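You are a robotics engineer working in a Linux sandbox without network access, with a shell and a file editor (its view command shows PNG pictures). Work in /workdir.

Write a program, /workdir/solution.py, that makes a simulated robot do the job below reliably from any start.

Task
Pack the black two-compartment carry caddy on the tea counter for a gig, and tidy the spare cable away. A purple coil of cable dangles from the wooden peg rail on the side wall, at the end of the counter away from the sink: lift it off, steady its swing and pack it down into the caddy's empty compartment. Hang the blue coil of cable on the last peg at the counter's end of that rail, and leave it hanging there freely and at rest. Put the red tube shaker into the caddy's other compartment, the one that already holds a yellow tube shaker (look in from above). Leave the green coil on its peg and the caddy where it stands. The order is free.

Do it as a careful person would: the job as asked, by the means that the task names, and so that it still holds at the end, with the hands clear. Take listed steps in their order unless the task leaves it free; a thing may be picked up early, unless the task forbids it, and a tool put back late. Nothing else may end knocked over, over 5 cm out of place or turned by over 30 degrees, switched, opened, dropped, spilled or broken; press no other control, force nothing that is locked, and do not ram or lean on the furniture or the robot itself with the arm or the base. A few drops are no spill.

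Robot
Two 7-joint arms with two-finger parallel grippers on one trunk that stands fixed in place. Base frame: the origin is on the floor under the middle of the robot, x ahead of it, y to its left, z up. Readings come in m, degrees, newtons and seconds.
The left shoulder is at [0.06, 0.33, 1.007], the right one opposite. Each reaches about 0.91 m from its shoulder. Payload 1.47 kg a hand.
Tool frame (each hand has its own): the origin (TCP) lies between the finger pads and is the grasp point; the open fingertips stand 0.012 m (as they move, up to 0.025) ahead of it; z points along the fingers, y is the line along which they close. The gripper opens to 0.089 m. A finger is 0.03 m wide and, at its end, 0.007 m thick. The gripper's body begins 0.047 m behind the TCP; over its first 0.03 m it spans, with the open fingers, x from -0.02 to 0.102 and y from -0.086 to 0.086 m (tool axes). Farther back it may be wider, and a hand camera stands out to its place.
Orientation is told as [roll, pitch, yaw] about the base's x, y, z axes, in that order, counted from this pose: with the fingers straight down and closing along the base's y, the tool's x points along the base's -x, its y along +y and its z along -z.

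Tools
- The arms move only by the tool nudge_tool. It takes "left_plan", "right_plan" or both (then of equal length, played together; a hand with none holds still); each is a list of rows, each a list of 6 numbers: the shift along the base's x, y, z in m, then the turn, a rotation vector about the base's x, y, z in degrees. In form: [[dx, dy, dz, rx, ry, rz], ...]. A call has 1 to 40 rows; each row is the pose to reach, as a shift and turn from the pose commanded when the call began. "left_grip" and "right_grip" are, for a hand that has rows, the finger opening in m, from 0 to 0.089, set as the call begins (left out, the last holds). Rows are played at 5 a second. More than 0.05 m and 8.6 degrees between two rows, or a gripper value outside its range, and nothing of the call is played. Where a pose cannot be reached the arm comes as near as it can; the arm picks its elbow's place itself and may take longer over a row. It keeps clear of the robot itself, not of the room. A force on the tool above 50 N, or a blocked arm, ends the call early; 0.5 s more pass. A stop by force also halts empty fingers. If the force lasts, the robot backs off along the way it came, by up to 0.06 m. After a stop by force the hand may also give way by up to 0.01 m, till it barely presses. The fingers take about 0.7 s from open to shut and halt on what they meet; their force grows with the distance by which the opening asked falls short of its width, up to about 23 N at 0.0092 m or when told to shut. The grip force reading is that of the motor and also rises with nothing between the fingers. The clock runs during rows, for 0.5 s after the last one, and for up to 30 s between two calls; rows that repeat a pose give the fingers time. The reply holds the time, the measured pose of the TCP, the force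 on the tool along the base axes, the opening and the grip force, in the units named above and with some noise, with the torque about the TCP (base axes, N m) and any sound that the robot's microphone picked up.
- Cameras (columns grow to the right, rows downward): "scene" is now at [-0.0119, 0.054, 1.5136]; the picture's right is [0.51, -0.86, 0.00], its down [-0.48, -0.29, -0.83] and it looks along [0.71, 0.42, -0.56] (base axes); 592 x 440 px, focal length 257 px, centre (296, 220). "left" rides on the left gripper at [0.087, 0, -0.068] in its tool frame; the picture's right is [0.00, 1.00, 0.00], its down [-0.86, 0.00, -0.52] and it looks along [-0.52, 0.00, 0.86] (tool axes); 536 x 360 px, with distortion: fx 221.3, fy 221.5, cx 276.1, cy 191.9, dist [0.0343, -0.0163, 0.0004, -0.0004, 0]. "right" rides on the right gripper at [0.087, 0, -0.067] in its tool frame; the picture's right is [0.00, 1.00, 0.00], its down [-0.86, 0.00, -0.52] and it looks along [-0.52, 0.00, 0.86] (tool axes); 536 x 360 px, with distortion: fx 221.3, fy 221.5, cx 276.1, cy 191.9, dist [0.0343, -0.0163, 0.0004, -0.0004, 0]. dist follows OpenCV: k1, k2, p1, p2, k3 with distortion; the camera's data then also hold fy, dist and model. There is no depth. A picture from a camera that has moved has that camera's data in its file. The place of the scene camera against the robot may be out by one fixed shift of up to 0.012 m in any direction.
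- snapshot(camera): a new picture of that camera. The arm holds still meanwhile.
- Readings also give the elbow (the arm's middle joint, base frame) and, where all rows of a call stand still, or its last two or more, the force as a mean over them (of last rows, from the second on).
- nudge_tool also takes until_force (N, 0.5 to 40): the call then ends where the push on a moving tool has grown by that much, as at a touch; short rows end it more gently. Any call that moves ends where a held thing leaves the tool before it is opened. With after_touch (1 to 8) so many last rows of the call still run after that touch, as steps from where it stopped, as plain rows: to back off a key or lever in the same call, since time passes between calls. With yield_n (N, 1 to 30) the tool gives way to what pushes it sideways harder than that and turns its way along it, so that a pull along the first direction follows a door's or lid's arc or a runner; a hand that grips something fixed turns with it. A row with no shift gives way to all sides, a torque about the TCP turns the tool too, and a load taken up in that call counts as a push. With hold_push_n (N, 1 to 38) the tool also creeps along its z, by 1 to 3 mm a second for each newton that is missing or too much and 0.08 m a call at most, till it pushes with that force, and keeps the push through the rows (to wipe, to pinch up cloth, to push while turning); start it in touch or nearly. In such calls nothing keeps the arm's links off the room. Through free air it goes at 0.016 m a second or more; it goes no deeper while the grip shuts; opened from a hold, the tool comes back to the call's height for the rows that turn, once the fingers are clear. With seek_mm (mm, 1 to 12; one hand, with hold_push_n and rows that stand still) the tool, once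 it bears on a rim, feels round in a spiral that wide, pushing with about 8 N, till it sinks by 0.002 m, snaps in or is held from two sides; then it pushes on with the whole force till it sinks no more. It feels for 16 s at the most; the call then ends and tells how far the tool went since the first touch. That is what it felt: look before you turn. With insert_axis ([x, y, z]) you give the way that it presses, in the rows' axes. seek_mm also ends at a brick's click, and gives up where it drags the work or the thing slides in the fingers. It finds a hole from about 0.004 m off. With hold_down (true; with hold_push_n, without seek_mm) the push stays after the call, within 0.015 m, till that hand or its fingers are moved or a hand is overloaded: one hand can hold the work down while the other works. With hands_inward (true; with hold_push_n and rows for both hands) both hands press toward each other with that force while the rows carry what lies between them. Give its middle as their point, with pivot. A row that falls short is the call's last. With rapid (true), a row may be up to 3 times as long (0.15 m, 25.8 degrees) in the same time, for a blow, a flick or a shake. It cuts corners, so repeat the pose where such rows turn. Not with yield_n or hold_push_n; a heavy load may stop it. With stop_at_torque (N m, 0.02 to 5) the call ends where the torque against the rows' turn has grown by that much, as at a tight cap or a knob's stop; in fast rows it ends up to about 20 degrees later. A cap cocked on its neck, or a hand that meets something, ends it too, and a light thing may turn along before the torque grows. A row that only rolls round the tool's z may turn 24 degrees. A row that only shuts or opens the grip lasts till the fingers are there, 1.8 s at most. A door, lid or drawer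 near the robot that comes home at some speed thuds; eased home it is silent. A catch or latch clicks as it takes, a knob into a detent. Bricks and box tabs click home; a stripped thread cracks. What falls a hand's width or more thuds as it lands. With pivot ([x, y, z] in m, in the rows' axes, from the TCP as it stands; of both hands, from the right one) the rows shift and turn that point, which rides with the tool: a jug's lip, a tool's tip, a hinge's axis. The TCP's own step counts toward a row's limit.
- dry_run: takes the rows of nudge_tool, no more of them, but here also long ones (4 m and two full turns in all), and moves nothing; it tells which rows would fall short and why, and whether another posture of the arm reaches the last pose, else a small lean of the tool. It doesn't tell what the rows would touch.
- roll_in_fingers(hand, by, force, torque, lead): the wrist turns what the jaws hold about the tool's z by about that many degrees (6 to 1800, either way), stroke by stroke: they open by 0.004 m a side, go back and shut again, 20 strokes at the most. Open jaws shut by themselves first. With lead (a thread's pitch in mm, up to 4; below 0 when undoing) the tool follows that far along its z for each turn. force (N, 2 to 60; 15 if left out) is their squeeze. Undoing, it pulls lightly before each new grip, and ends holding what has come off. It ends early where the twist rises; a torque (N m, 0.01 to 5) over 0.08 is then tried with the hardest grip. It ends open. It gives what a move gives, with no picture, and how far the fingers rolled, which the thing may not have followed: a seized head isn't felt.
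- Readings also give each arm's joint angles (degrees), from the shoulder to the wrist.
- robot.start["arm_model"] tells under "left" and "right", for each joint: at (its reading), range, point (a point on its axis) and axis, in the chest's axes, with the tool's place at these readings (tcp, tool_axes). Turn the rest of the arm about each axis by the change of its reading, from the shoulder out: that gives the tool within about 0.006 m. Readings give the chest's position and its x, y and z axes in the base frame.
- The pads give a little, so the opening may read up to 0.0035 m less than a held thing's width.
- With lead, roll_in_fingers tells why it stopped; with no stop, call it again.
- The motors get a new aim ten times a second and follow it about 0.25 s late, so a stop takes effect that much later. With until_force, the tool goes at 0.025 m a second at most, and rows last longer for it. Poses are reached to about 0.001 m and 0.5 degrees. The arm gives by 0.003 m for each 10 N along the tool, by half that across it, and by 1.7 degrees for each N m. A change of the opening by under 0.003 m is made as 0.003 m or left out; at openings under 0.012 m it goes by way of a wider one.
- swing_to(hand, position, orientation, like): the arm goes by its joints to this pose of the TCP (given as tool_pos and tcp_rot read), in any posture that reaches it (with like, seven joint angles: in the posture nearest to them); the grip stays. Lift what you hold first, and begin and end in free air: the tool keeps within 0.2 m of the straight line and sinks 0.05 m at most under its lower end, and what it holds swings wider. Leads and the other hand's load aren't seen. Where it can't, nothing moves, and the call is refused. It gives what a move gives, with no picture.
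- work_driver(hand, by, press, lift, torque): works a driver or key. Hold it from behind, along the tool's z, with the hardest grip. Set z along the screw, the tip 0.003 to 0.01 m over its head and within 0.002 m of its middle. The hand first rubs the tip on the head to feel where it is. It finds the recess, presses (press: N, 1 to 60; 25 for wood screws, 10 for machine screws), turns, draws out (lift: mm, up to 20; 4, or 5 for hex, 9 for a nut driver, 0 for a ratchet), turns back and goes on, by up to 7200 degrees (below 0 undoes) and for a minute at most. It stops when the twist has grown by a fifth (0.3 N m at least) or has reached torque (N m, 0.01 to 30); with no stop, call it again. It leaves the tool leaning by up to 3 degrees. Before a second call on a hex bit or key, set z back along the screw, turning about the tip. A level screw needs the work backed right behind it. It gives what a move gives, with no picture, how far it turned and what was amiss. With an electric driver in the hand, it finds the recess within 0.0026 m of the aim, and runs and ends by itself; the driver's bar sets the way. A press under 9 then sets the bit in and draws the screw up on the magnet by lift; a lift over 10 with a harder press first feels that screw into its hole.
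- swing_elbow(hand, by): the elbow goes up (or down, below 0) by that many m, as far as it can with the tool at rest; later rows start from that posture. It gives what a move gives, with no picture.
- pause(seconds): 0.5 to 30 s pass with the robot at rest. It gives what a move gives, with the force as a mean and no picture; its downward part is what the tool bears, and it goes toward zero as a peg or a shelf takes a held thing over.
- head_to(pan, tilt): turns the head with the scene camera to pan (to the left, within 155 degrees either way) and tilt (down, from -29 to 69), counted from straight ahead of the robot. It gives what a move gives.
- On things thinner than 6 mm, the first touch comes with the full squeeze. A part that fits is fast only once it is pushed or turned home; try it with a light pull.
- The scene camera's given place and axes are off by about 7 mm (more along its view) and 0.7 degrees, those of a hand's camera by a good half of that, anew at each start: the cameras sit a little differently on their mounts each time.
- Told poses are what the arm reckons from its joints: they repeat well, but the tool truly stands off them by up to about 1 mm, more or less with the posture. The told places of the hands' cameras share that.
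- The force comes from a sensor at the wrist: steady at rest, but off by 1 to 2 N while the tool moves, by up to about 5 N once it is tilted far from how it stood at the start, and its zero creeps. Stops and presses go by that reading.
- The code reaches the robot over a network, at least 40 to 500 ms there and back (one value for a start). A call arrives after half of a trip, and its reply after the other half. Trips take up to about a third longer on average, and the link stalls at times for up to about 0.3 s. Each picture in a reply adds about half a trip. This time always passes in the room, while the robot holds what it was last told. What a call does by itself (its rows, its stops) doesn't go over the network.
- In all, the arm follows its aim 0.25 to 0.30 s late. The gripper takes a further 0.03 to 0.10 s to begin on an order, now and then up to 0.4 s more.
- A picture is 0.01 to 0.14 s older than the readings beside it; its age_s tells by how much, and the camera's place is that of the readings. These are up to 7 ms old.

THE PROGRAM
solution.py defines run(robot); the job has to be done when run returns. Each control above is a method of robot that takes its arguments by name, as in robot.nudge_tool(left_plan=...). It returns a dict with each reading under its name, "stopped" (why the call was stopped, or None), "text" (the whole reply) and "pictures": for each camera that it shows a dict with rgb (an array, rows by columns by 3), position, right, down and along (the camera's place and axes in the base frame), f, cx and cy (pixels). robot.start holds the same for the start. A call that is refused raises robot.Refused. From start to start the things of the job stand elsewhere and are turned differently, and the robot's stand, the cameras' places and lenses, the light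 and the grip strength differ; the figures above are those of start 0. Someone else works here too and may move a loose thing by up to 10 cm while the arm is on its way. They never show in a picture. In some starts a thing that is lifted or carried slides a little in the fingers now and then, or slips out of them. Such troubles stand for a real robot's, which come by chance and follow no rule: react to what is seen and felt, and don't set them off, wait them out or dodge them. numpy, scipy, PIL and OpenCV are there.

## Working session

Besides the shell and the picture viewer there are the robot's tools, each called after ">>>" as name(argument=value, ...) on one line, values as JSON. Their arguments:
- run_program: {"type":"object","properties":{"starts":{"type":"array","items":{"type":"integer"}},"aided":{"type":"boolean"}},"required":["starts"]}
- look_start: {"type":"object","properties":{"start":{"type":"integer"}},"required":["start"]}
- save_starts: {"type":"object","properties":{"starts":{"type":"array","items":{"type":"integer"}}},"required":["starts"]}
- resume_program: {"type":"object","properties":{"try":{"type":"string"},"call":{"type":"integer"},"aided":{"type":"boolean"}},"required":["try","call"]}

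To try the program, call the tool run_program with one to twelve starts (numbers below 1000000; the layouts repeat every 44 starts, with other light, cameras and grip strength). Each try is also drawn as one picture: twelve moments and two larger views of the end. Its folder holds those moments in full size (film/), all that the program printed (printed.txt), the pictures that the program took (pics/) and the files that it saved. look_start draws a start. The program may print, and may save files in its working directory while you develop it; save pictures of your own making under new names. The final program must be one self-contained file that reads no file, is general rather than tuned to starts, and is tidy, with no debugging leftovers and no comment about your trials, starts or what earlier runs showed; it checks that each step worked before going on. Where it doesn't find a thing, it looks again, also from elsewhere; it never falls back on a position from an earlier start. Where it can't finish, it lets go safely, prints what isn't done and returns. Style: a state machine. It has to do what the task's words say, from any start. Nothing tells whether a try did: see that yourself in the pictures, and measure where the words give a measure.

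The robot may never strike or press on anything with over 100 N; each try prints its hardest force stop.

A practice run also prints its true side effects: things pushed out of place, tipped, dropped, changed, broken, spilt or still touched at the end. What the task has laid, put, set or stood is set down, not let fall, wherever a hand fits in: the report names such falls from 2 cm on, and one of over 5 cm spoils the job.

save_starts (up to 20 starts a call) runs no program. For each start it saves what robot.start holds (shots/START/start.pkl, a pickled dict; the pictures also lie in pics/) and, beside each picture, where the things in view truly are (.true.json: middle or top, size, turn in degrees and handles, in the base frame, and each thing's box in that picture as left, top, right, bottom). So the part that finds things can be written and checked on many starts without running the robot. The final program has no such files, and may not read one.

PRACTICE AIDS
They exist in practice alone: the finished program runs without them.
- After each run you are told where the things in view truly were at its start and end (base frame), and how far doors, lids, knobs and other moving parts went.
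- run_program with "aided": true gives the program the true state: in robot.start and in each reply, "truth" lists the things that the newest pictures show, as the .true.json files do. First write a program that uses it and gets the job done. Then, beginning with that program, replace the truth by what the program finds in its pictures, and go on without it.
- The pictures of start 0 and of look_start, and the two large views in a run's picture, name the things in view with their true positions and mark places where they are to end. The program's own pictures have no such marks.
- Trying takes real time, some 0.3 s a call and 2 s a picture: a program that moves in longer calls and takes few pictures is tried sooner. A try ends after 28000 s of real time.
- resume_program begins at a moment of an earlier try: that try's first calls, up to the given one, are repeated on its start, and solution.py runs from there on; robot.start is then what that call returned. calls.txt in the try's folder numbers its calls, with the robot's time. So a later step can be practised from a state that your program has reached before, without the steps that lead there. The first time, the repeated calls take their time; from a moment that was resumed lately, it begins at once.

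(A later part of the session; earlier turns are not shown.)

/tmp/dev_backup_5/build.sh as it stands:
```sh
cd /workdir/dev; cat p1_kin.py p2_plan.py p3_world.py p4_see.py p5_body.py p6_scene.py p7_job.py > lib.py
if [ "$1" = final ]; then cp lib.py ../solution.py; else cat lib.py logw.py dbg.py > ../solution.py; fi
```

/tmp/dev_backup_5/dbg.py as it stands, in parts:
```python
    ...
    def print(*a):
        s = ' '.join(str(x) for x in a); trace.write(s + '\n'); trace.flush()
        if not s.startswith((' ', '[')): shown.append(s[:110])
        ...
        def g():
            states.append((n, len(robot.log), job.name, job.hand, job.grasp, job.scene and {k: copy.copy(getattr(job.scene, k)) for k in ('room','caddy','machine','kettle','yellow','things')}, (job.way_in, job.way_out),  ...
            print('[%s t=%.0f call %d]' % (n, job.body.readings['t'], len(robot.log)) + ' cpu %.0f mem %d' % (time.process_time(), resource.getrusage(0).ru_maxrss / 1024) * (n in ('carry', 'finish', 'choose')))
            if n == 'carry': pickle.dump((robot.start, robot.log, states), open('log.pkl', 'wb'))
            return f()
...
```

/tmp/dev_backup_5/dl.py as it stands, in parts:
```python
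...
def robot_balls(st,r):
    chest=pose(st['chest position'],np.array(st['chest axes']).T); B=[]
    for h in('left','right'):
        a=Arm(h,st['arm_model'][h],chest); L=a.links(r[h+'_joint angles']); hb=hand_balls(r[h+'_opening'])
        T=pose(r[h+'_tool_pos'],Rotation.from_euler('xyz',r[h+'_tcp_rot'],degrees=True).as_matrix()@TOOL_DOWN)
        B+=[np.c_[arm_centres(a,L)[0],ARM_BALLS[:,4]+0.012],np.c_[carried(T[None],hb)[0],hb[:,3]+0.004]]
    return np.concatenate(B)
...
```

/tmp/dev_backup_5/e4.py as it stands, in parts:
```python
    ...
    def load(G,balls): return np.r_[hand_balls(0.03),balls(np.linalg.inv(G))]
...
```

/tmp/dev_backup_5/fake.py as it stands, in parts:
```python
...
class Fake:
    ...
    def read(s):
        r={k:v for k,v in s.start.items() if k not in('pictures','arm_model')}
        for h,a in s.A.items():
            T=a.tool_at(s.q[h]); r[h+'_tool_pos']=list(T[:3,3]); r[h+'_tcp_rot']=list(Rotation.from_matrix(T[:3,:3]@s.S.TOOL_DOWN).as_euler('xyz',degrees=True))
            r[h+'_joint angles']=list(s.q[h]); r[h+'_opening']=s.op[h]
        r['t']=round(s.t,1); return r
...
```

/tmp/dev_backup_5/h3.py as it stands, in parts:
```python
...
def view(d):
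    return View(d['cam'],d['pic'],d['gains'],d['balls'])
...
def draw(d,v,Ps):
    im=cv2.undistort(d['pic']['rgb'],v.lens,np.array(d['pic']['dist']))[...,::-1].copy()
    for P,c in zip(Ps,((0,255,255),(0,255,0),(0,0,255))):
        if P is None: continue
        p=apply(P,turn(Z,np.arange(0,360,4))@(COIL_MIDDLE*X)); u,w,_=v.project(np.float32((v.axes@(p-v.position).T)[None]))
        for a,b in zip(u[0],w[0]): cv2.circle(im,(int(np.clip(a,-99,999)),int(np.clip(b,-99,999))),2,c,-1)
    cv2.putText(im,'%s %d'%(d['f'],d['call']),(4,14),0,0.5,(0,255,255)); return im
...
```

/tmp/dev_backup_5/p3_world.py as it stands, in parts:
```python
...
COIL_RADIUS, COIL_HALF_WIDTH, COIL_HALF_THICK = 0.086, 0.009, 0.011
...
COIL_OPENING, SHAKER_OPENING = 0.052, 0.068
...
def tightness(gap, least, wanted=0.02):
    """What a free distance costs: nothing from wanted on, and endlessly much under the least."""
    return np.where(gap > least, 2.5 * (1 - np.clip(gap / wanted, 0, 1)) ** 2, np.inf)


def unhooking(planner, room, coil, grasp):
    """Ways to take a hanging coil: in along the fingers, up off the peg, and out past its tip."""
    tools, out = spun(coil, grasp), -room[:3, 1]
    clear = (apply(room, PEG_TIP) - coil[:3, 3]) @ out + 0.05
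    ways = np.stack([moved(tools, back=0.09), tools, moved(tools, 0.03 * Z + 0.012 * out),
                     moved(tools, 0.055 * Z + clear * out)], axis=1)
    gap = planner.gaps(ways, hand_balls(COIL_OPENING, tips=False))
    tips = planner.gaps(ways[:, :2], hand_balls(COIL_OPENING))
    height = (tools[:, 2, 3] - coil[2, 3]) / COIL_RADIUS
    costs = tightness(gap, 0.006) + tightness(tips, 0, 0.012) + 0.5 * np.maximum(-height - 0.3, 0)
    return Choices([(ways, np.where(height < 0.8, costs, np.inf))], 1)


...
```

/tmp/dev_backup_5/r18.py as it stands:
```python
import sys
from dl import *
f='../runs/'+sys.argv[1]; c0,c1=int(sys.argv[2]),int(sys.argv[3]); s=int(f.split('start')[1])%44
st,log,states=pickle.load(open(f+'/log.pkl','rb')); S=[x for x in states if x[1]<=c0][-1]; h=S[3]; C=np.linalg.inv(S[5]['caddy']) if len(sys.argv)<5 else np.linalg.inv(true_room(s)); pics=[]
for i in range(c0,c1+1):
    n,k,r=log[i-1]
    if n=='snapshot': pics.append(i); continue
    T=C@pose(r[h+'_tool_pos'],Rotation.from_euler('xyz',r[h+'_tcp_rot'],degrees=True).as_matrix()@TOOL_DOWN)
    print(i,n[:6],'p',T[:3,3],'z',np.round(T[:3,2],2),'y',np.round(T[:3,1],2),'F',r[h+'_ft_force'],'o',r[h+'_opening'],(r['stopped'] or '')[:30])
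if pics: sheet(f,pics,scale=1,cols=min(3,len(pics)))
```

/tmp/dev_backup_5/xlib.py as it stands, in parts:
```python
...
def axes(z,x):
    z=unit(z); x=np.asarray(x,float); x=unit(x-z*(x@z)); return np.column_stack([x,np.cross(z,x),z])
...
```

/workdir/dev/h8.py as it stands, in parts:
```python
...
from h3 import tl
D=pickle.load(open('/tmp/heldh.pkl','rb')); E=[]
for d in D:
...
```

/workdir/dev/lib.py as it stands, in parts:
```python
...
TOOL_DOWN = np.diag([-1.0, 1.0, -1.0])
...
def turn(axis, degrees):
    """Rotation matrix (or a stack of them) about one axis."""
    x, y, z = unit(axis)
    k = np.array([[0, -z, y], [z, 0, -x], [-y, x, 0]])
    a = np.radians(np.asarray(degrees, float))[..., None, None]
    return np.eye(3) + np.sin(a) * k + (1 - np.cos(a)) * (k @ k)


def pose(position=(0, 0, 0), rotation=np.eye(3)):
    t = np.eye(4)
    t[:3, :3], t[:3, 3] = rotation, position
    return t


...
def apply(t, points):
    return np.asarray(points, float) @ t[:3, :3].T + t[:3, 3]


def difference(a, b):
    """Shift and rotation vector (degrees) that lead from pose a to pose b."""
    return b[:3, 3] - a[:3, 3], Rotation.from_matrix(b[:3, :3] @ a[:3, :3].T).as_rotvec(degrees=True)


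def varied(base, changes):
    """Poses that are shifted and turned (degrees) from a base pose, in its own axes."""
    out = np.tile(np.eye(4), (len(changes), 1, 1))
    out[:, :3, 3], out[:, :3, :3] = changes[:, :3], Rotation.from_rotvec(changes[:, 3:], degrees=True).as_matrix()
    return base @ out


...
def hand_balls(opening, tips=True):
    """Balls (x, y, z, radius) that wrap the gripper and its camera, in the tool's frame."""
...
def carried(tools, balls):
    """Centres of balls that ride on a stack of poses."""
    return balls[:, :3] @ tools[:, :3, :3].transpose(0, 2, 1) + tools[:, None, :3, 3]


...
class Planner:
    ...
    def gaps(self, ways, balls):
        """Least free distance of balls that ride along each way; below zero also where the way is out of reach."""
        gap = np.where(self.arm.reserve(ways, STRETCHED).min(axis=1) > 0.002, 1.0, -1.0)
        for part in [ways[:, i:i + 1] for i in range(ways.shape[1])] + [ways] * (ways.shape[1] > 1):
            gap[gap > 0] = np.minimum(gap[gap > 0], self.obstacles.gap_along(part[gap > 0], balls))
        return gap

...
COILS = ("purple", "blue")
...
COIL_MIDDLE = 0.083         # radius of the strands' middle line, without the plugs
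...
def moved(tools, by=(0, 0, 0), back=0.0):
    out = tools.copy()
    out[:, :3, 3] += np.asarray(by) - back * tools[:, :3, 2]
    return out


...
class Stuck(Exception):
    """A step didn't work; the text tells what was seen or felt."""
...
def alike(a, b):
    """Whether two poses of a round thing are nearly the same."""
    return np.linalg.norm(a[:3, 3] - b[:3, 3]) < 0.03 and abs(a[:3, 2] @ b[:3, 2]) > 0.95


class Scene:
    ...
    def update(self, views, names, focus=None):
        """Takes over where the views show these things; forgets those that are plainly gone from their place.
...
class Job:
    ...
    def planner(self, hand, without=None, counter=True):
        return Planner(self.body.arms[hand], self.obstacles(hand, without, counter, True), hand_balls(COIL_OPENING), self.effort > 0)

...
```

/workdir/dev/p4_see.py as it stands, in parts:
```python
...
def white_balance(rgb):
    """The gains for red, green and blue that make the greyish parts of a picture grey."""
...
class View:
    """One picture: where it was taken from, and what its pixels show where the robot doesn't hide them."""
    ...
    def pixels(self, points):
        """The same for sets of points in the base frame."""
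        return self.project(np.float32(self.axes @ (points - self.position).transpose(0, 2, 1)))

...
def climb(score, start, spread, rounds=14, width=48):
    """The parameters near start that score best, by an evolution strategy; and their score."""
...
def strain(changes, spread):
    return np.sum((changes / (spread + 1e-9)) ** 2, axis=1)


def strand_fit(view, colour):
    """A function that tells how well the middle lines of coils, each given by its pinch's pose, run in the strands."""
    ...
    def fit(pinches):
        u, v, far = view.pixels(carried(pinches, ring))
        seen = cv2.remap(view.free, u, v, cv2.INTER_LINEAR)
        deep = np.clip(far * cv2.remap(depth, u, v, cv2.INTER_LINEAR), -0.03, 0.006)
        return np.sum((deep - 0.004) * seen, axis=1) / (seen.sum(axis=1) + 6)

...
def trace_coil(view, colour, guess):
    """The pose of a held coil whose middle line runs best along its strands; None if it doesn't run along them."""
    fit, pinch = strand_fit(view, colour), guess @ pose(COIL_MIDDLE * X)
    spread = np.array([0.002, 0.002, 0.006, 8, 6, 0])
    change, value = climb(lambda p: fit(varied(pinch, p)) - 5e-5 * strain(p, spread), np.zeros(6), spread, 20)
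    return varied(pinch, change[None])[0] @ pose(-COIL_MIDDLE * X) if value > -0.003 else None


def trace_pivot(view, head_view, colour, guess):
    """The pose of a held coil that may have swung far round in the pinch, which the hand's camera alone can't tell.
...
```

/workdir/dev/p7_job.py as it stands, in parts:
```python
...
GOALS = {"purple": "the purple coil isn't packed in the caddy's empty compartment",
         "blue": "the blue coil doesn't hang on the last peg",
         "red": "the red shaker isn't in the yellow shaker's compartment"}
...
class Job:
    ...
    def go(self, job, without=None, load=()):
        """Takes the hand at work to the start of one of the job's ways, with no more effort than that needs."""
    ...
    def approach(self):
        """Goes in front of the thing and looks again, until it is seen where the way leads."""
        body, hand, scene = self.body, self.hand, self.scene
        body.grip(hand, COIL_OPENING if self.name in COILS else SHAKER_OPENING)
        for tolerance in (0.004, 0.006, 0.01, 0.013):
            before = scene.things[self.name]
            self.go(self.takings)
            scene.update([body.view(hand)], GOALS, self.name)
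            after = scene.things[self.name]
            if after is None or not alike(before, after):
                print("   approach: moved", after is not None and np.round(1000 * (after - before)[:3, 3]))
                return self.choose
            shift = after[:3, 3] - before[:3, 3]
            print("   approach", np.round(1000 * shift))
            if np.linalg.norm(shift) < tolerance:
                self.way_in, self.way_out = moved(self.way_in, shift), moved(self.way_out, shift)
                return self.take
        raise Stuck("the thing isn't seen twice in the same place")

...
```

View /tmp/m.png

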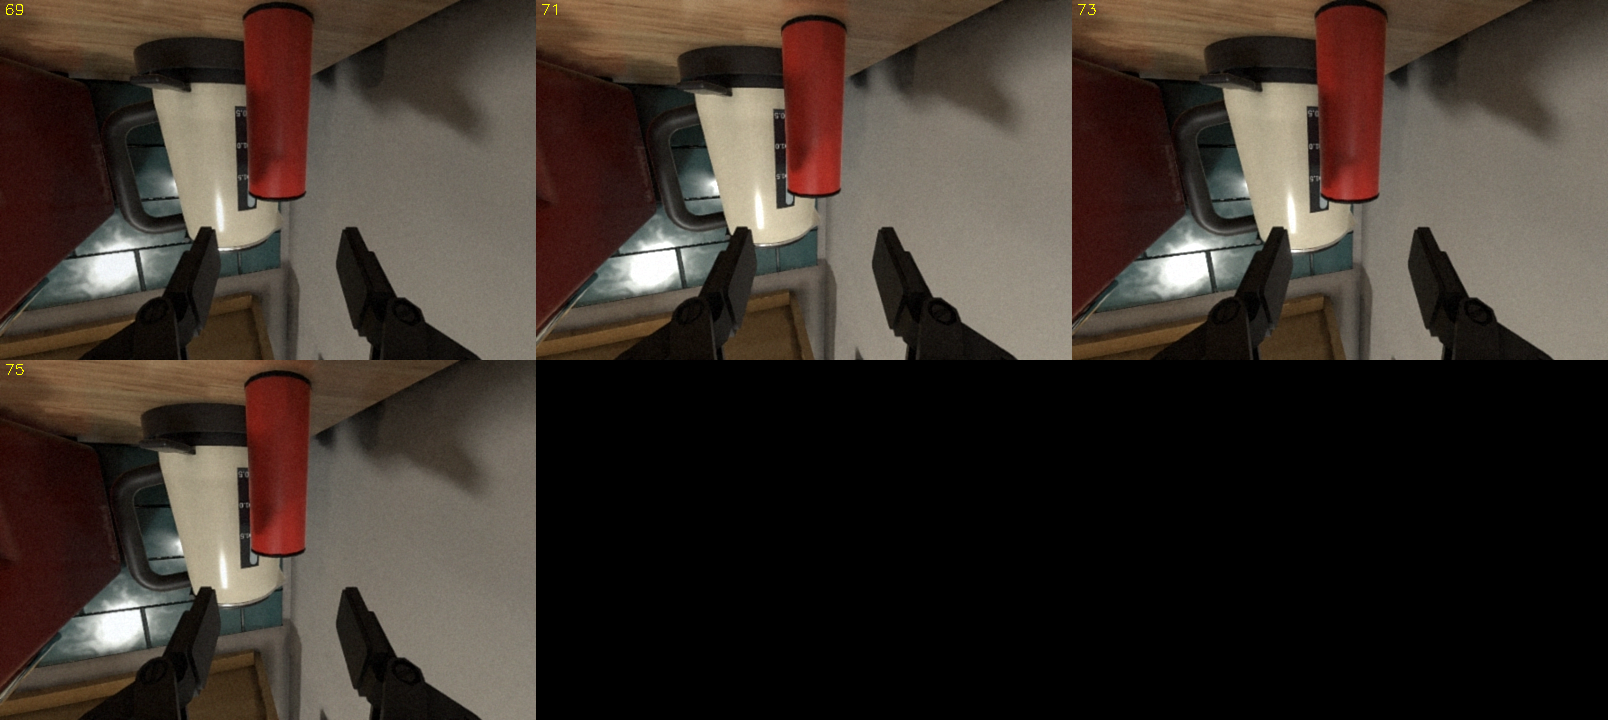

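```bash
cd /workdir/dev; cat > h9.py <<'E'
from dl import *
import glob
out=[]
for f in sorted(sum([glob.glob('../runs/%s*'%k) for k in sys.argv[1:]],[])):
    st,log,states=pickle.load(open(f+'/log.pkl','rb')); last=st
    for i,(n,k,r) in enumerate(log[:-1]):
        if 'left_tool_pos' in r: last=r
        S=[x for x in states if x[1]<=i][-1]; h=S[3]
        if S[0]=='take': G=S[4]
        if n=='snapshot' and S[2] in COILS and k['camera']==h and S[0] in('steady','carry') and log[i+1][1].get('camera')=='scene':
            T=pose(last[h+'_tool_pos'],Rotation.from_euler('xyz',last[h+'_tcp_rot'],degrees=True).as_matrix()@TOOL_DOWN)
            t=min([t for t in r['truth'] if t['name']=='coiled cable' and 'centre' in t],key=lambda t:np.linalg.norm(t['centre']-T[:3,3]))
            out.append(dict(f=f[8:],name=S[2],call=i+1,state=S[0],cam=h,pic=r['pictures'][h],gains=white_balance(st['pictures'][h]['rgb']),balls=robot_balls(st,last),T=T,true=apply(np.linalg.inv(T),t['centre']),tilt=t['tilt'],G=G,head=log[i+1][2]['pictures']['scene'],hg=white_balance(st['pictures']['scene']['rgb'])))
pickle.dump(out,open('/tmp/heldh2.pkl','wb')); print(len(out))
E
python h9.py 022; cat > h10.py <<'E'
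from dl import *
from h3 import tl,draw
D=pickle.load(open('/tmp/heldh2.pkl','rb'))+pickle.load(open('/tmp/heldh.pkl','rb')); ims=[]
for d in D:
    if not ((d['f']=='022_start200' and d['call'] in(72,87)) or (d['f']=='021_start149' and d['call'] in (34,48))): continue
    hand=View(d['cam'],d['pic'],d['gains'],d['balls']); head=View('scene',d['head'],d['hg'],d['balls']); g=d['T']@np.linalg.inv(d['G'])
    fit,hf,pinch=strand_fit(hand,d['name']),strand_fit(head,d['name']),g@pose(COIL_MIDDLE*X); spread = np.array([0.002, 0.002, 0.006, 8, 6, 0, 0.006, 0.006])
    def parts(c):
        P=varied(pinch,c[:,:6]); return fit(P),hf(moved(P,c[:,6:]@head.axes[:2])),-1.3e-5*strain(c,spread)
    Ps=[]
    for t in ((0,0),(30,10),(-30,-10),(30,-15),(-30,15)):
        c,v=climb(lambda c:sum(parts(c)),[0,0,0,*t,0,0,0],spread,20); print(d['f'],d['call'],(c*[1000,1000,1000,1,1,1,1000,1000]).round(),(1000*np.array(parts(c[None]))[:,0]).round(2),round(1000*v,2)); Ps.append(varied(pinch,c[None,:6])[0]@pose(-COIL_MIDDLE*X))
    f=trace_pivot(hand,head,d['name'],g); a=draw(d,hand,[g,f]); d2=dict(d,pic=dict(d['head'],dist=[0]*5)); b=draw(d2,head,[g,f]); u,v,_=head.pixels(g[None,None,:3,3]); u,v=int(u[0,0]),int(v[0,0])
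    b=cv2.resize(d['head']['rgb'][max(v-60,0):v+60,max(u-90,0):u+90,::-1],(536,360)); ims.append(np.vstack([a,b]))
cv2.imwrite('/tmp/m.png',cv2.resize(np.hstack(ims),None,fx=.7,fy=.7))
E
python h10.py
```

```text
52
022_start200 72 [ 2.  5. -5. -4.  7.  0. -3. -9.] [ 1.56  0.75 -0.15] 2.16
022_start200 72 [  2.   2.  -5.  -6.  -3.   0.  -4. -13.] [ 1.2   0.6  -0.11] 1.69
022_start200 72 [ -4.  -0.  -3. -34.  -5.   0.   9.   1.] [ 1.62  1.47 -0.32] 2.77
022_start200 72 [ -2.   4.   7.  -4.  -7.   0.   0. -10.] [ 1.51  0.3  -0.14] 1.67
022_start200 72 [ -4.  -0.  -3. -34.  -5.   0.   9.   1.] [ 1.62  1.46 -0.32] 2.77
022_start200 87 [-2.  3.  5.  1. -1.  0. -6. -7.] [ 1.65  0.31 -0.08] 1.88
022_start200 87 [-1.  2. -0.  1.  2.  0. -6. -9.] [ 1.51  0.34 -0.06] 1.79
022_start200 87 [ -4.  -4.  -7. -45. -11.   0.  17.  13.] [ 1.6   1.36 -0.73] 2.23
022_start200 87 [ 2.  4. -4. -0.  5.  0. -2. -6.] [ 1.46  0.49 -0.11] 1.84
022_start200 87 [-2.  4.  5.  0. -0.  0. -4. -6.] [ 1.68  0.27 -0.1 ] 1.85
021_start149 34 [ -2.  -1. -39.  -9.   1.   0.  11. -24.] [ 1.08  1.77 -0.83] 2.02
021_start149 34 [ 3. -4. -4. 33. 12.  0. 13. -8.] [ 1.45  1.77 -0.45] 2.77
021_start149 34 [ -2.   1. -30.  -7.  -6.   0.  22. -38.] [ 1.    1.74 -1.07] 1.67
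021_start149 34 [  1.  -6.   1.  33.  11.   0.  11. -12.] [ 1.42  1.76 -0.5 ] 2.68
021_start149 34 [  6.   4. -20. -93.  27.   0.   4.   1.] [ 0.27 -6.63 -2.37] -8.73
021_start149 48 [ 5. -5. -5. 32. 10.  0.  1. -6.] [ 1.18  1.58 -0.41] 2.35
021_start149 48 [ 5. -2. -7. 28. 12.  0.  5. -7.] [ 1.32  1.52 -0.35] 2.49
021_start149 48 [  8.   4. -14. -27. -40.   0.  11.  -2.] [-0.93  1.36 -1.08] -0.65
021_start149 48 [  4.  -3. -10.  31.  12.   0.   1.  -6.] [ 1.22  1.59 -0.38] 2.42
021_start149 48 [  3.  -5. -22. -30. -36.   0.  23.   1.] [-1.4   1.21 -1.15] -1.34
```

View /tmp/m.png

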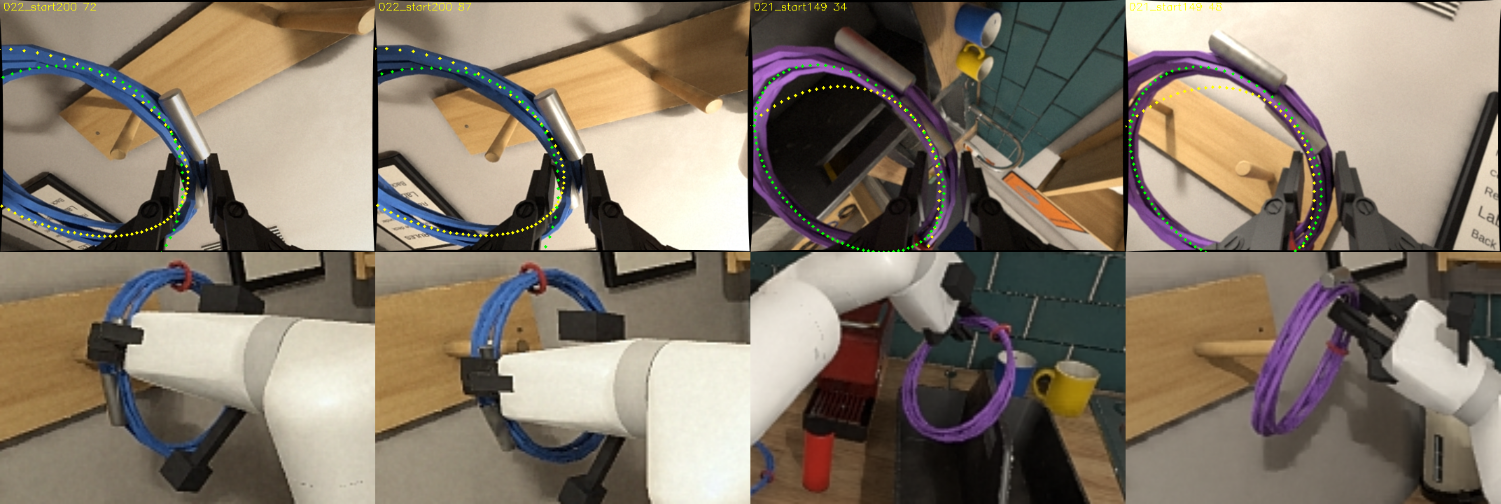

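```bash
cd /workdir/dev; cat > h11.py <<'E'
from dl import *
from h3 import tl
D=pickle.load(open('/tmp/heldh2.pkl','rb'))+pickle.load(open('/tmp/heldh.pkl','rb'))
def sfit(view, colour, base):
    closing = np.ones((3, 3) if view.camera == "scene" else (7, 7))
    strands = cv2.morphologyEx(np.uint8(view.maps[colour] > 0.2), cv2.MORPH_CLOSE, closing) | (view.free < 0.5)
    inside, outside = (np.minimum(cv2.distanceTransform(mask, cv2.DIST_L2, 5), 400) for mask in (strands, 1 - strands))
    depth = np.float32((inside - outside) / view.lens[0, 0])
    ring = turn(Z, np.arange(0, 360, 4)) @ (COIL_MIDDLE * X) - COIL_MIDDLE * X
    def fit(pinches):
        u, v, far = view.pixels(carried(pinches, ring))
        seen = cv2.remap(view.free, u, v, cv2.INTER_LINEAR)
        deep = np.clip(far * cv2.remap(depth, u, v, cv2.INTER_LINEAR), -0.03, 0.006)
        return np.sum((deep - base) * seen, axis=1) / 55
    return fit
R=[]
for d in D:
    hand=View(d['cam'],d['pic'],d['gains'],d['balls']); head=View('scene',d['head'],d['hg'],d['balls']); g=d['T']@np.linalg.inv(d['G'])
    pinch=g@pose(COIL_MIDDLE*X); spread = np.array([0.002, 0.002, 0.006, 8, 6, 0, 0.006, 0.006]); row=[]
    for mode in (0,1):
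        fit,hf=(strand_fit(hand,d['name']),strand_fit(head,d['name'])) if mode==0 else (sfit(hand,d['name'],0.001),sfit(head,d['name'],0.002))
        def sc(c):
            P=varied(pinch,c[:,:6]); return fit(P)+hf(moved(P,c[:,6:]@head.axes[:2]))-1.3e-5*strain(c,spread)
        c0,v0=climb(lambda c:sc(c)-1e-4*np.sum((c[:,:6]/(1.5*spread[:6]+1e-9))**4,axis=1),np.zeros(8),spread,20)
        c,v=max((climb(sc,[0,0,0,*t,0,0,0],spread,20) for t in ((0,0),(30,10),(-30,-10),(30,-15),(-30,15))),key=lambda f:f[1])
        row+=[np.linalg.norm(c[3:5]),1000*(v-v0)]
    R.append(row)
    if max(row[0],row[2])>14 or max(row[1],row[3])>0.8: print(d['f'],d['call'],np.round(row,1))
E
python h11.py
```

```text
022_start149 25 [ 2.7  3.3 15.2  3.8]
022_start149 30 [11.4  3.6 14.6  4. ]
022_start149 75 [10.2  1.2  2.2  1. ]
022_start149 79 [4.2 1.2 3.9 1.2]
022_start176 23 [12.4  4.2 11.3  3.7]
022_start176 27 [ 1.4  3.6 14.5  4.2]
022_start186 25 [5.8 0.9 3.  0.9]
022_start186 29 [9.4 0.9 6.4 0.9]
022_start189 23 [5.  1.4 3.9 1.3]
022_start189 28 [5.  1.9 3.6 1.9]
022_start191 24 [6.1 3.7 5.8 2. ]
022_start191 29 [4.7 2.4 4.8 1.8]
022_start191 89 [8.4 0.9 4.9 0.9]
022_start191 93 [3.5 0.7 5.  0.9]
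022_start194 21 [5.7 0.9 1.8 0.9]
022_start194 26 [5.8 1.3 6.9 1.3]
022_start195 25 [6.9 1.1 8.  1.1]
022_start195 31 [6.1 1.1 9.9 1. ]
022_start197 22 [ 6.   2.5 10.3  2.3]
022_start197 27 [10.5  1.5 11.1  1.9]
022_start198 55 [9.2 0.8 6.7 0.4]
022_start199 25 [7.5 1.3 6.6 1.2]
022_start199 88 [ 5.9  0.7 10.5  0.9]
022_start200 72 [34.   0.8  7.7  0.3]
022_start200 76 [39.   0.7  6.9  0.5]
022_start200 81 [35.8  0.7  5.6  0.3]
022_start200 87 [45.9  0.4  5.9  0.3]
017_start100 27 [6.1 2.  6.9 2.2]
017_start22 24 [3.5 2.7 2.8 2.5]
017_start24 24 [8.1 0.8 8.4 0.8]
017_start25 25 [4.8 1.3 4.1 1.3]
017_start26 24 [5.5 1.9 2.9 1.5]
017_start29 24 [4.4 1.5 4.7 1.5]
017_start30 25 [5.4 3.5 5.9 3.2]
017_start4 24 [4.3 2.  3.7 1.8]
017_start93 28 [1.7 1.9 2.2 1.8]
017_start93 33 [2.1 2.  2.4 1.8]
017_start93 38 [4.4 1.9 3.1 1.8]
017_start93 64 [2.3 0.7 6.  0.8]
017_start93 69 [17.   1.  16.9  1.3]
017_start93 100 [3.9 0.9 4.2 1. ]
019_start100 25 [4.2 2.9 6.5 2.9]
019_start14 25 [2.2 1.1 4.9 1. ]
019_start25 23 [3.  1.4 6.1 1.4]
019_start33 25 [4.4 1.8 7.  2. ]
019_start34 23 [4.5 0.8 6.5 0.9]
019_start35 23 [3.5 1.3 5.8 1.3]
019_start38 23 [5.1 3.6 4.6 3. ]
019_start55 23 [7.  1.  7.6 1.2]
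019_start93 26 [2.9 2.1 2.2 1.9]
020_start16 21 [9.9 1.5 5.5 1.4]
020_start26 23 [2.7 1.  3.2 1. ]
020_start3 22 [7.7 1.8 8.5 1.8]
020_start34 23 [4.4 2.9 5.6 2.4]
020_start38 23 [1.  2.6 4.8 2.1]
020_start4 23 [3.4 2.7 7.9 2.4]
020_start43 23 [6.4 1.  5.1 1. ]
021_start136 24 [4.1 1.9 3.1 1.8]
021_start138 26 [2.6 3.  6.8 2.9]
021_start140 25 [4.8 3.4 6.4 3.5]
021_start144 24 [3.1 2.3 5.1 2. ]
021_start149 34 [35.4  2.  36.8  6.8]
021_start149 41 [34.3  2.1 36.2  6.6]
021_start149 48 [30.8  4.8 31.2  3.7]
021_start149 55 [34.4  3.8 31.8  3.1]
021_start164 25 [4.1 3.  5.3 2.9]
```

```bash
cd /workdir/dev; python - <<'E'
s=open('p4_see.py').read()
s=s.replace("return np.sum((deep - 0.004) * seen, axis=1) / (seen.sum(axis=1) + 6)","return np.sum((deep - 0.0015) * seen, axis=1) / 55")
s=s.replace("if value > -0.003 else None","if value > -0.0005 else None")
open('p4_see.py','w').write(s)
s=open('p7_job.py').read()
old=s[s.index("        for tolerance in (0.004, 0.006, 0.01, 0.013):"):s.index('        raise Stuck("the thing isn\'t seen twice')]
new='''        for belief, tolerance in ((1, 0.004), (0.5, 0.003), (0.5, 0.005), (0.5, 0.009)):
            before = scene.things[self.name]
            self.go(self.takings)
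            scene.update([body.view(hand)], GOALS, self.name)
            after = scene.things[self.name]
            if after is None or not alike(before, after):
                print("   approach: moved", after is not None and np.round(1000 * (after - before)[:3, 3]))
                return self.choose
            shift = belief * (after - before)[:3, 3]
            scene.things[self.name] = pose(before[:3, 3] + shift, after[:3, :3])
            print("   approach", np.round(1000 * shift))
            if np.linalg.norm(shift) < tolerance:
                self.way_in, self.way_out = moved(self.way_in, shift), moved(self.way_out, shift)
                return self.take
'''
s=s.replace(old,new); open('p7_job.py','w').write(s)
E
sh build.sh; sed -i "s#D=pickle.load(open('/tmp/heldh.pkl','rb')); E=\[\]#D=pickle.load(open('/tmp/heldh.pkl','rb'))+pickle.load(open('/tmp/heldh2.pkl','rb')); E=[]#" h8.py; python h8.py | cut -c1-600; python h3.py | tail -5; python h3.py | grep -c none; cd ..; for r in 021_start146 022_start198; do grep -m1 -B3 "take (purple)" runs/$r/trace.txt | cut -c1-60 | tr '\n' ';'; done; cd dev; python r18.py ../runs/022_start198 16 24 room | cut -c1-150
```

```text
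017_start93 69 16 17 89 83
021_start149 34 37 2 61 64
021_start149 41 35 2 60 63
021_start149 48 31 2 119 60
021_start149 55 30 2 121 59
022_start149 25 16 3 77 74
022_start149 30 15 7 75 72
022_start176 27 15 6 78 83
[1, 1, 1, 2, 2, 2, 2, 2, 2, 2, 2, 3, 3, 3, 3, 3, 3, 3, 3, 3, 3, 3, 3, 3, 4, 4, 4, 4, 4, 4, 4, 4, 4, 4, 4, 4, 4, 5, 5, 5, 5, 5, 5, 5, 5, 5, 5, 5, 5, 5, 6, 6, 6, 6, 6, 6, 6, 6, 6, 6, 6, 6, 6, 6, 6, 6, 6, 6, 6, 6, 6, 7, 7, 7, 7, 7, 7, 7, 7, 7, 7, 7, 7, 7, 8, 8, 8, 8, 8, 8, 8, 8, 9, 9, 9, 9, 10, 10, 11, 13, 14, 15, 15, 16, 16, 30, 31, 35, 37]
295
[[ 6.132  2.988  2.963  0.029]
 [14.034  7.976  7.969  0.037]
 [21.028 12.484 10.092  0.04 ]
 [25.875 29.893 32.826  0.045]]
0
[take t=67 call 17];   there 0.5 0.53;   width 0.0292;take (purple): stopped in row 5 (left hand): the force on th;[take t=71 call 14];   there 0.64 0.55;   width 0.0287;take (purple): stopped in row 5 (right hand): the force on t;17 nudge_ p [-0.08   0.037  1.277] z [ 0.11  0.86 -0.49] y [-0.97 -0.02 -0.26] F [1.8, -2.4, 1.9] o 0.0287 
19 nudge_ p [-0.082  0.031  1.293] z [ 0.11  0.85 -0.51] y [-0.97 -0.03 -0.25] F [-0.3, -1.2, -8.9] o 0.0287 stopped in row 5 (right hand):
20 pause p [-0.082  0.031  1.292] z [ 0.11  0.86 -0.5 ] y [-0.97 -0.02 -0.26] F [-0.2, -1.1, -6.9] o 0.0287 
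21 pause p [-0.082  0.031  1.292] z [ 0.11  0.86 -0.5 ] y [-0.97 -0.02 -0.26] F [-0.1, -1.1, -6.6] o 0.0287 
```

```bash
cd /workdir/dev; python - <<'E'
s=open('p3_world.py').read()
old=s[s.index("    ways = np.stack([moved(tools, back=0.09), tools, moved(tools, 0.03 * Z + 0.012 * out),"):s.index("    height = (tools[:, 2, 3] - coil[2, 3]) / COIL_RADIUS\n    costs = tightness(gap, 0.006) + tightness(tips")]
new='''    ways = np.stack([moved(tools, back=0.09), tools, moved(tools, 0.008 * Z + 0.014 * out),
                     moved(tools, 0.03 * Z + 0.025 * out), moved(tools, 0.055 * Z + clear * out)], axis=1)
    gap = planner.gaps(ways, hand_balls(COIL_OPENING, tips=False))
    tips = planner.gaps(ways, hand_balls(COIL_OPENING))
'''
s=s.replace(old,new).replace("in along the fingers, up off the peg, and out past its tip.","in along the fingers, out from under the rail, up off the peg and past its tip.")
open('p3_world.py','w').write(s)
E
sh build.sh; cat > h12.py <<'E'
from h3 import *
R=[]
for i,d in enumerate(D):
    v=view(d)
    if d['state']=='take':
        f=trace_coil(v,d['name'],d['T']@np.linalg.inv(d['G'])); d['looks']=np.linalg.inv(d['T'])@f; continue
    r=D[d['ref']]; f=np.linalg.inv(d['T'])@trace_coil(v,d['name'],d['T']@r['looks']); s,sp=difference(r['looks'],f); slide=1000*(d['true']-r['true'])
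    R.append((np.linalg.norm(1000*s-slide),np.linalg.norm(slide)))
    if np.linalg.norm(s)>0.014 or np.linalg.norm(sp)>9 or np.linalg.norm(slide)>14: print(d['f'],d['call'],'est',(1000*s).round(),sp.round(),'true',slide.round())
print(len(R),np.percentile(R,[50,90,97],axis=0).T)
E
python h12.py; cat f4.py | head -30
```

```text
017_start100 27 est [4. 2. 9.] [-3. 10. -2.] true [ 8. -1.  8.]
017_start100 31 est [3. 1. 9.] [-2. 10. -1.] true [ 8. -1.  7.]
017_start93 28 est [-9. -1. 12.] [6. 2. 5.] true [-0.  1.  1.]
017_start93 64 est [-10.  -1.  13.] [6. 3. 5.] true [ 0.  0. -1.]
019_start33 29 est [ 1.  2. 10.] [-3.  9. -2.] true [ 7. -0.  7.]
019_start34 27 est [ 2.  4. 10.] [-3. 10. -2.] true [6. 1. 9.]
019_start93 33 est [-6. -0. 12.] [7. 8. 6.] true [-7.  2.  6.]
020_start4 28 est [2. 2. 9.] [-3.  9. -2.] true [ 4. -0.  9.]
021_start149 30 est [-6. -3.  5.] [-2. 12.  0.] true [-8.  0. 21.]
021_start149 34 est [-14.  -0.  23.] [-15.  28.  -9.] true [-9. -0. 18.]
021_start149 37 est [-2. -2.  1.] [-2.  8. -0.] true [-7.  0. 18.]
021_start149 41 est [-1. -2. -1.] [1. 5. 1.] true [-9.  0. 18.]
021_start149 44 est [-5. -0.  6.] [-2. 11. -1.] true [-10.   1.  17.]
021_start149 48 est [ 0. -0. -1.] [-1.  3. -0.] true [-10.   0.  14.]
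021_start149 51 est [ 1.  1. -0.] [ 0. -1.  0.] true [-11.   1.  10.]
021_start149 55 est [ 0.  2. -2.] [1. 2. 1.] true [-10.   1.  10.]
021_start149 61 est [-4.  1.  6.] [-4.  2. -3.] true [-12.   1.  18.]
021_start160 27 est [-5. -3.  4.] [ 3. -9.  2.] true [-3. -0.  0.]
021_start164 29 est [-3.  0. 14.] [-7. -2. -4.] true [-0.  1.  0.]
201 [[ 3.081 10.034 15.924]
 [ 1.508  8.996 17.086]]
from f2 import *
import builtins
# offline plan of the red (or all) on true scenes
def plan(J,name):
    out=[]; lib.print=lambda *a: out.append(' '.join(map(str,a)).strip()[:40]); J.name=name; J.employ=lambda h:setattr(J,'hand',h); t=time.time(); st=J.plan()
    g=J.grasp
    return '%s | %s | %.0fs'%('; '.join(out),'' if st.__name__!='approach' else 'aside %s tilt %.0f d %.3f s %.3f'%(J.aside,np.degrees(np.arccos(abs(g[2,2]))),0.06-g[2,3],np.hypot(*g[:2,3])) ,time.time()-t)
if __name__=='__main__':
  for s in map(int,sys.argv[2:]):
    J=true_job(s)
    if J is None: print(s,'no caddy'); continue
    for name in sys.argv[1].split(','):
        if name=='blue': J.scene.things['purple']=J.scene.caddy@leaning(0.083,0.02,0)
        if name=='red': packed_scene(J)
        print(s,plan(J,name),flush=True)
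```

```bash
cd /workdir; ls; ls dev | head -100; wc -l dev/p*.py solution.py; cat dev/build.sh
```

```text
dev
mont.py
pics
reach.py
runs
shots
solution.py
start0
tab.py
body.py
build.sh
c1.py
c2.py
c3.py
c4.py
c5.py
c6.py
c7.py
c8.py
cal.py
dbg.py
dl.py
e1.py
e2.py
e3.py
e4.py
e5.py
f1.py
f2.py
f3.py
f4.py
fake.py
g1.py
g2.py
g3.py
g4.py
g5.py
g6.py
h1.py
h10.py
h11.py
h12.py
h2.py
h3.py
h4.py
h5.py
h6.py
h7.py
h8.py
h9.py
k1.py
k10.py
k11.py
k12.py
k13.py
k2.py
k3.py
k4.py
k5.py
k6.py
k7.py
k8.py
k9.py
lay.py
layouts.pkl
lib.py
logw.py
m1.py
m2.py
m3.py
ov.py
p1_kin.py
p2_plan.py
p3_world.py
p4_see.py
p5_body.py
p6_scene.py
p7_job.py
r1.py
r10.py
r11.py
r12.py
r13.py
r14.py
r15.py
r16.py
r17.py
r18.py
r19.py
r2.py
r3.py
r4.py
r5.py
r6.py
r7.py
r8.py
r9.py
s1.py
s2.py
sh.py
t1.py
t2.py
t3.py
tr.py
viz.py
xlib.py
   190 dev/p1_kin.py
   387 dev/p2_plan.py
   277 dev/p3_world.py
   430 dev/p4_see.py
   105 dev/p5_body.py
   179 dev/p6_scene.py
   530 dev/p7_job.py
  2137 solution.py
  4235 total
cd /workdir/dev; cat p1_kin.py p2_plan.py p3_world.py p4_see.py p5_body.py p6_scene.py p7_job.py > lib.py
if [ "$1" = final ]; then cp lib.py ../solution.py; else cat lib.py logw.py dbg.py > ../solution.py; fi
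```

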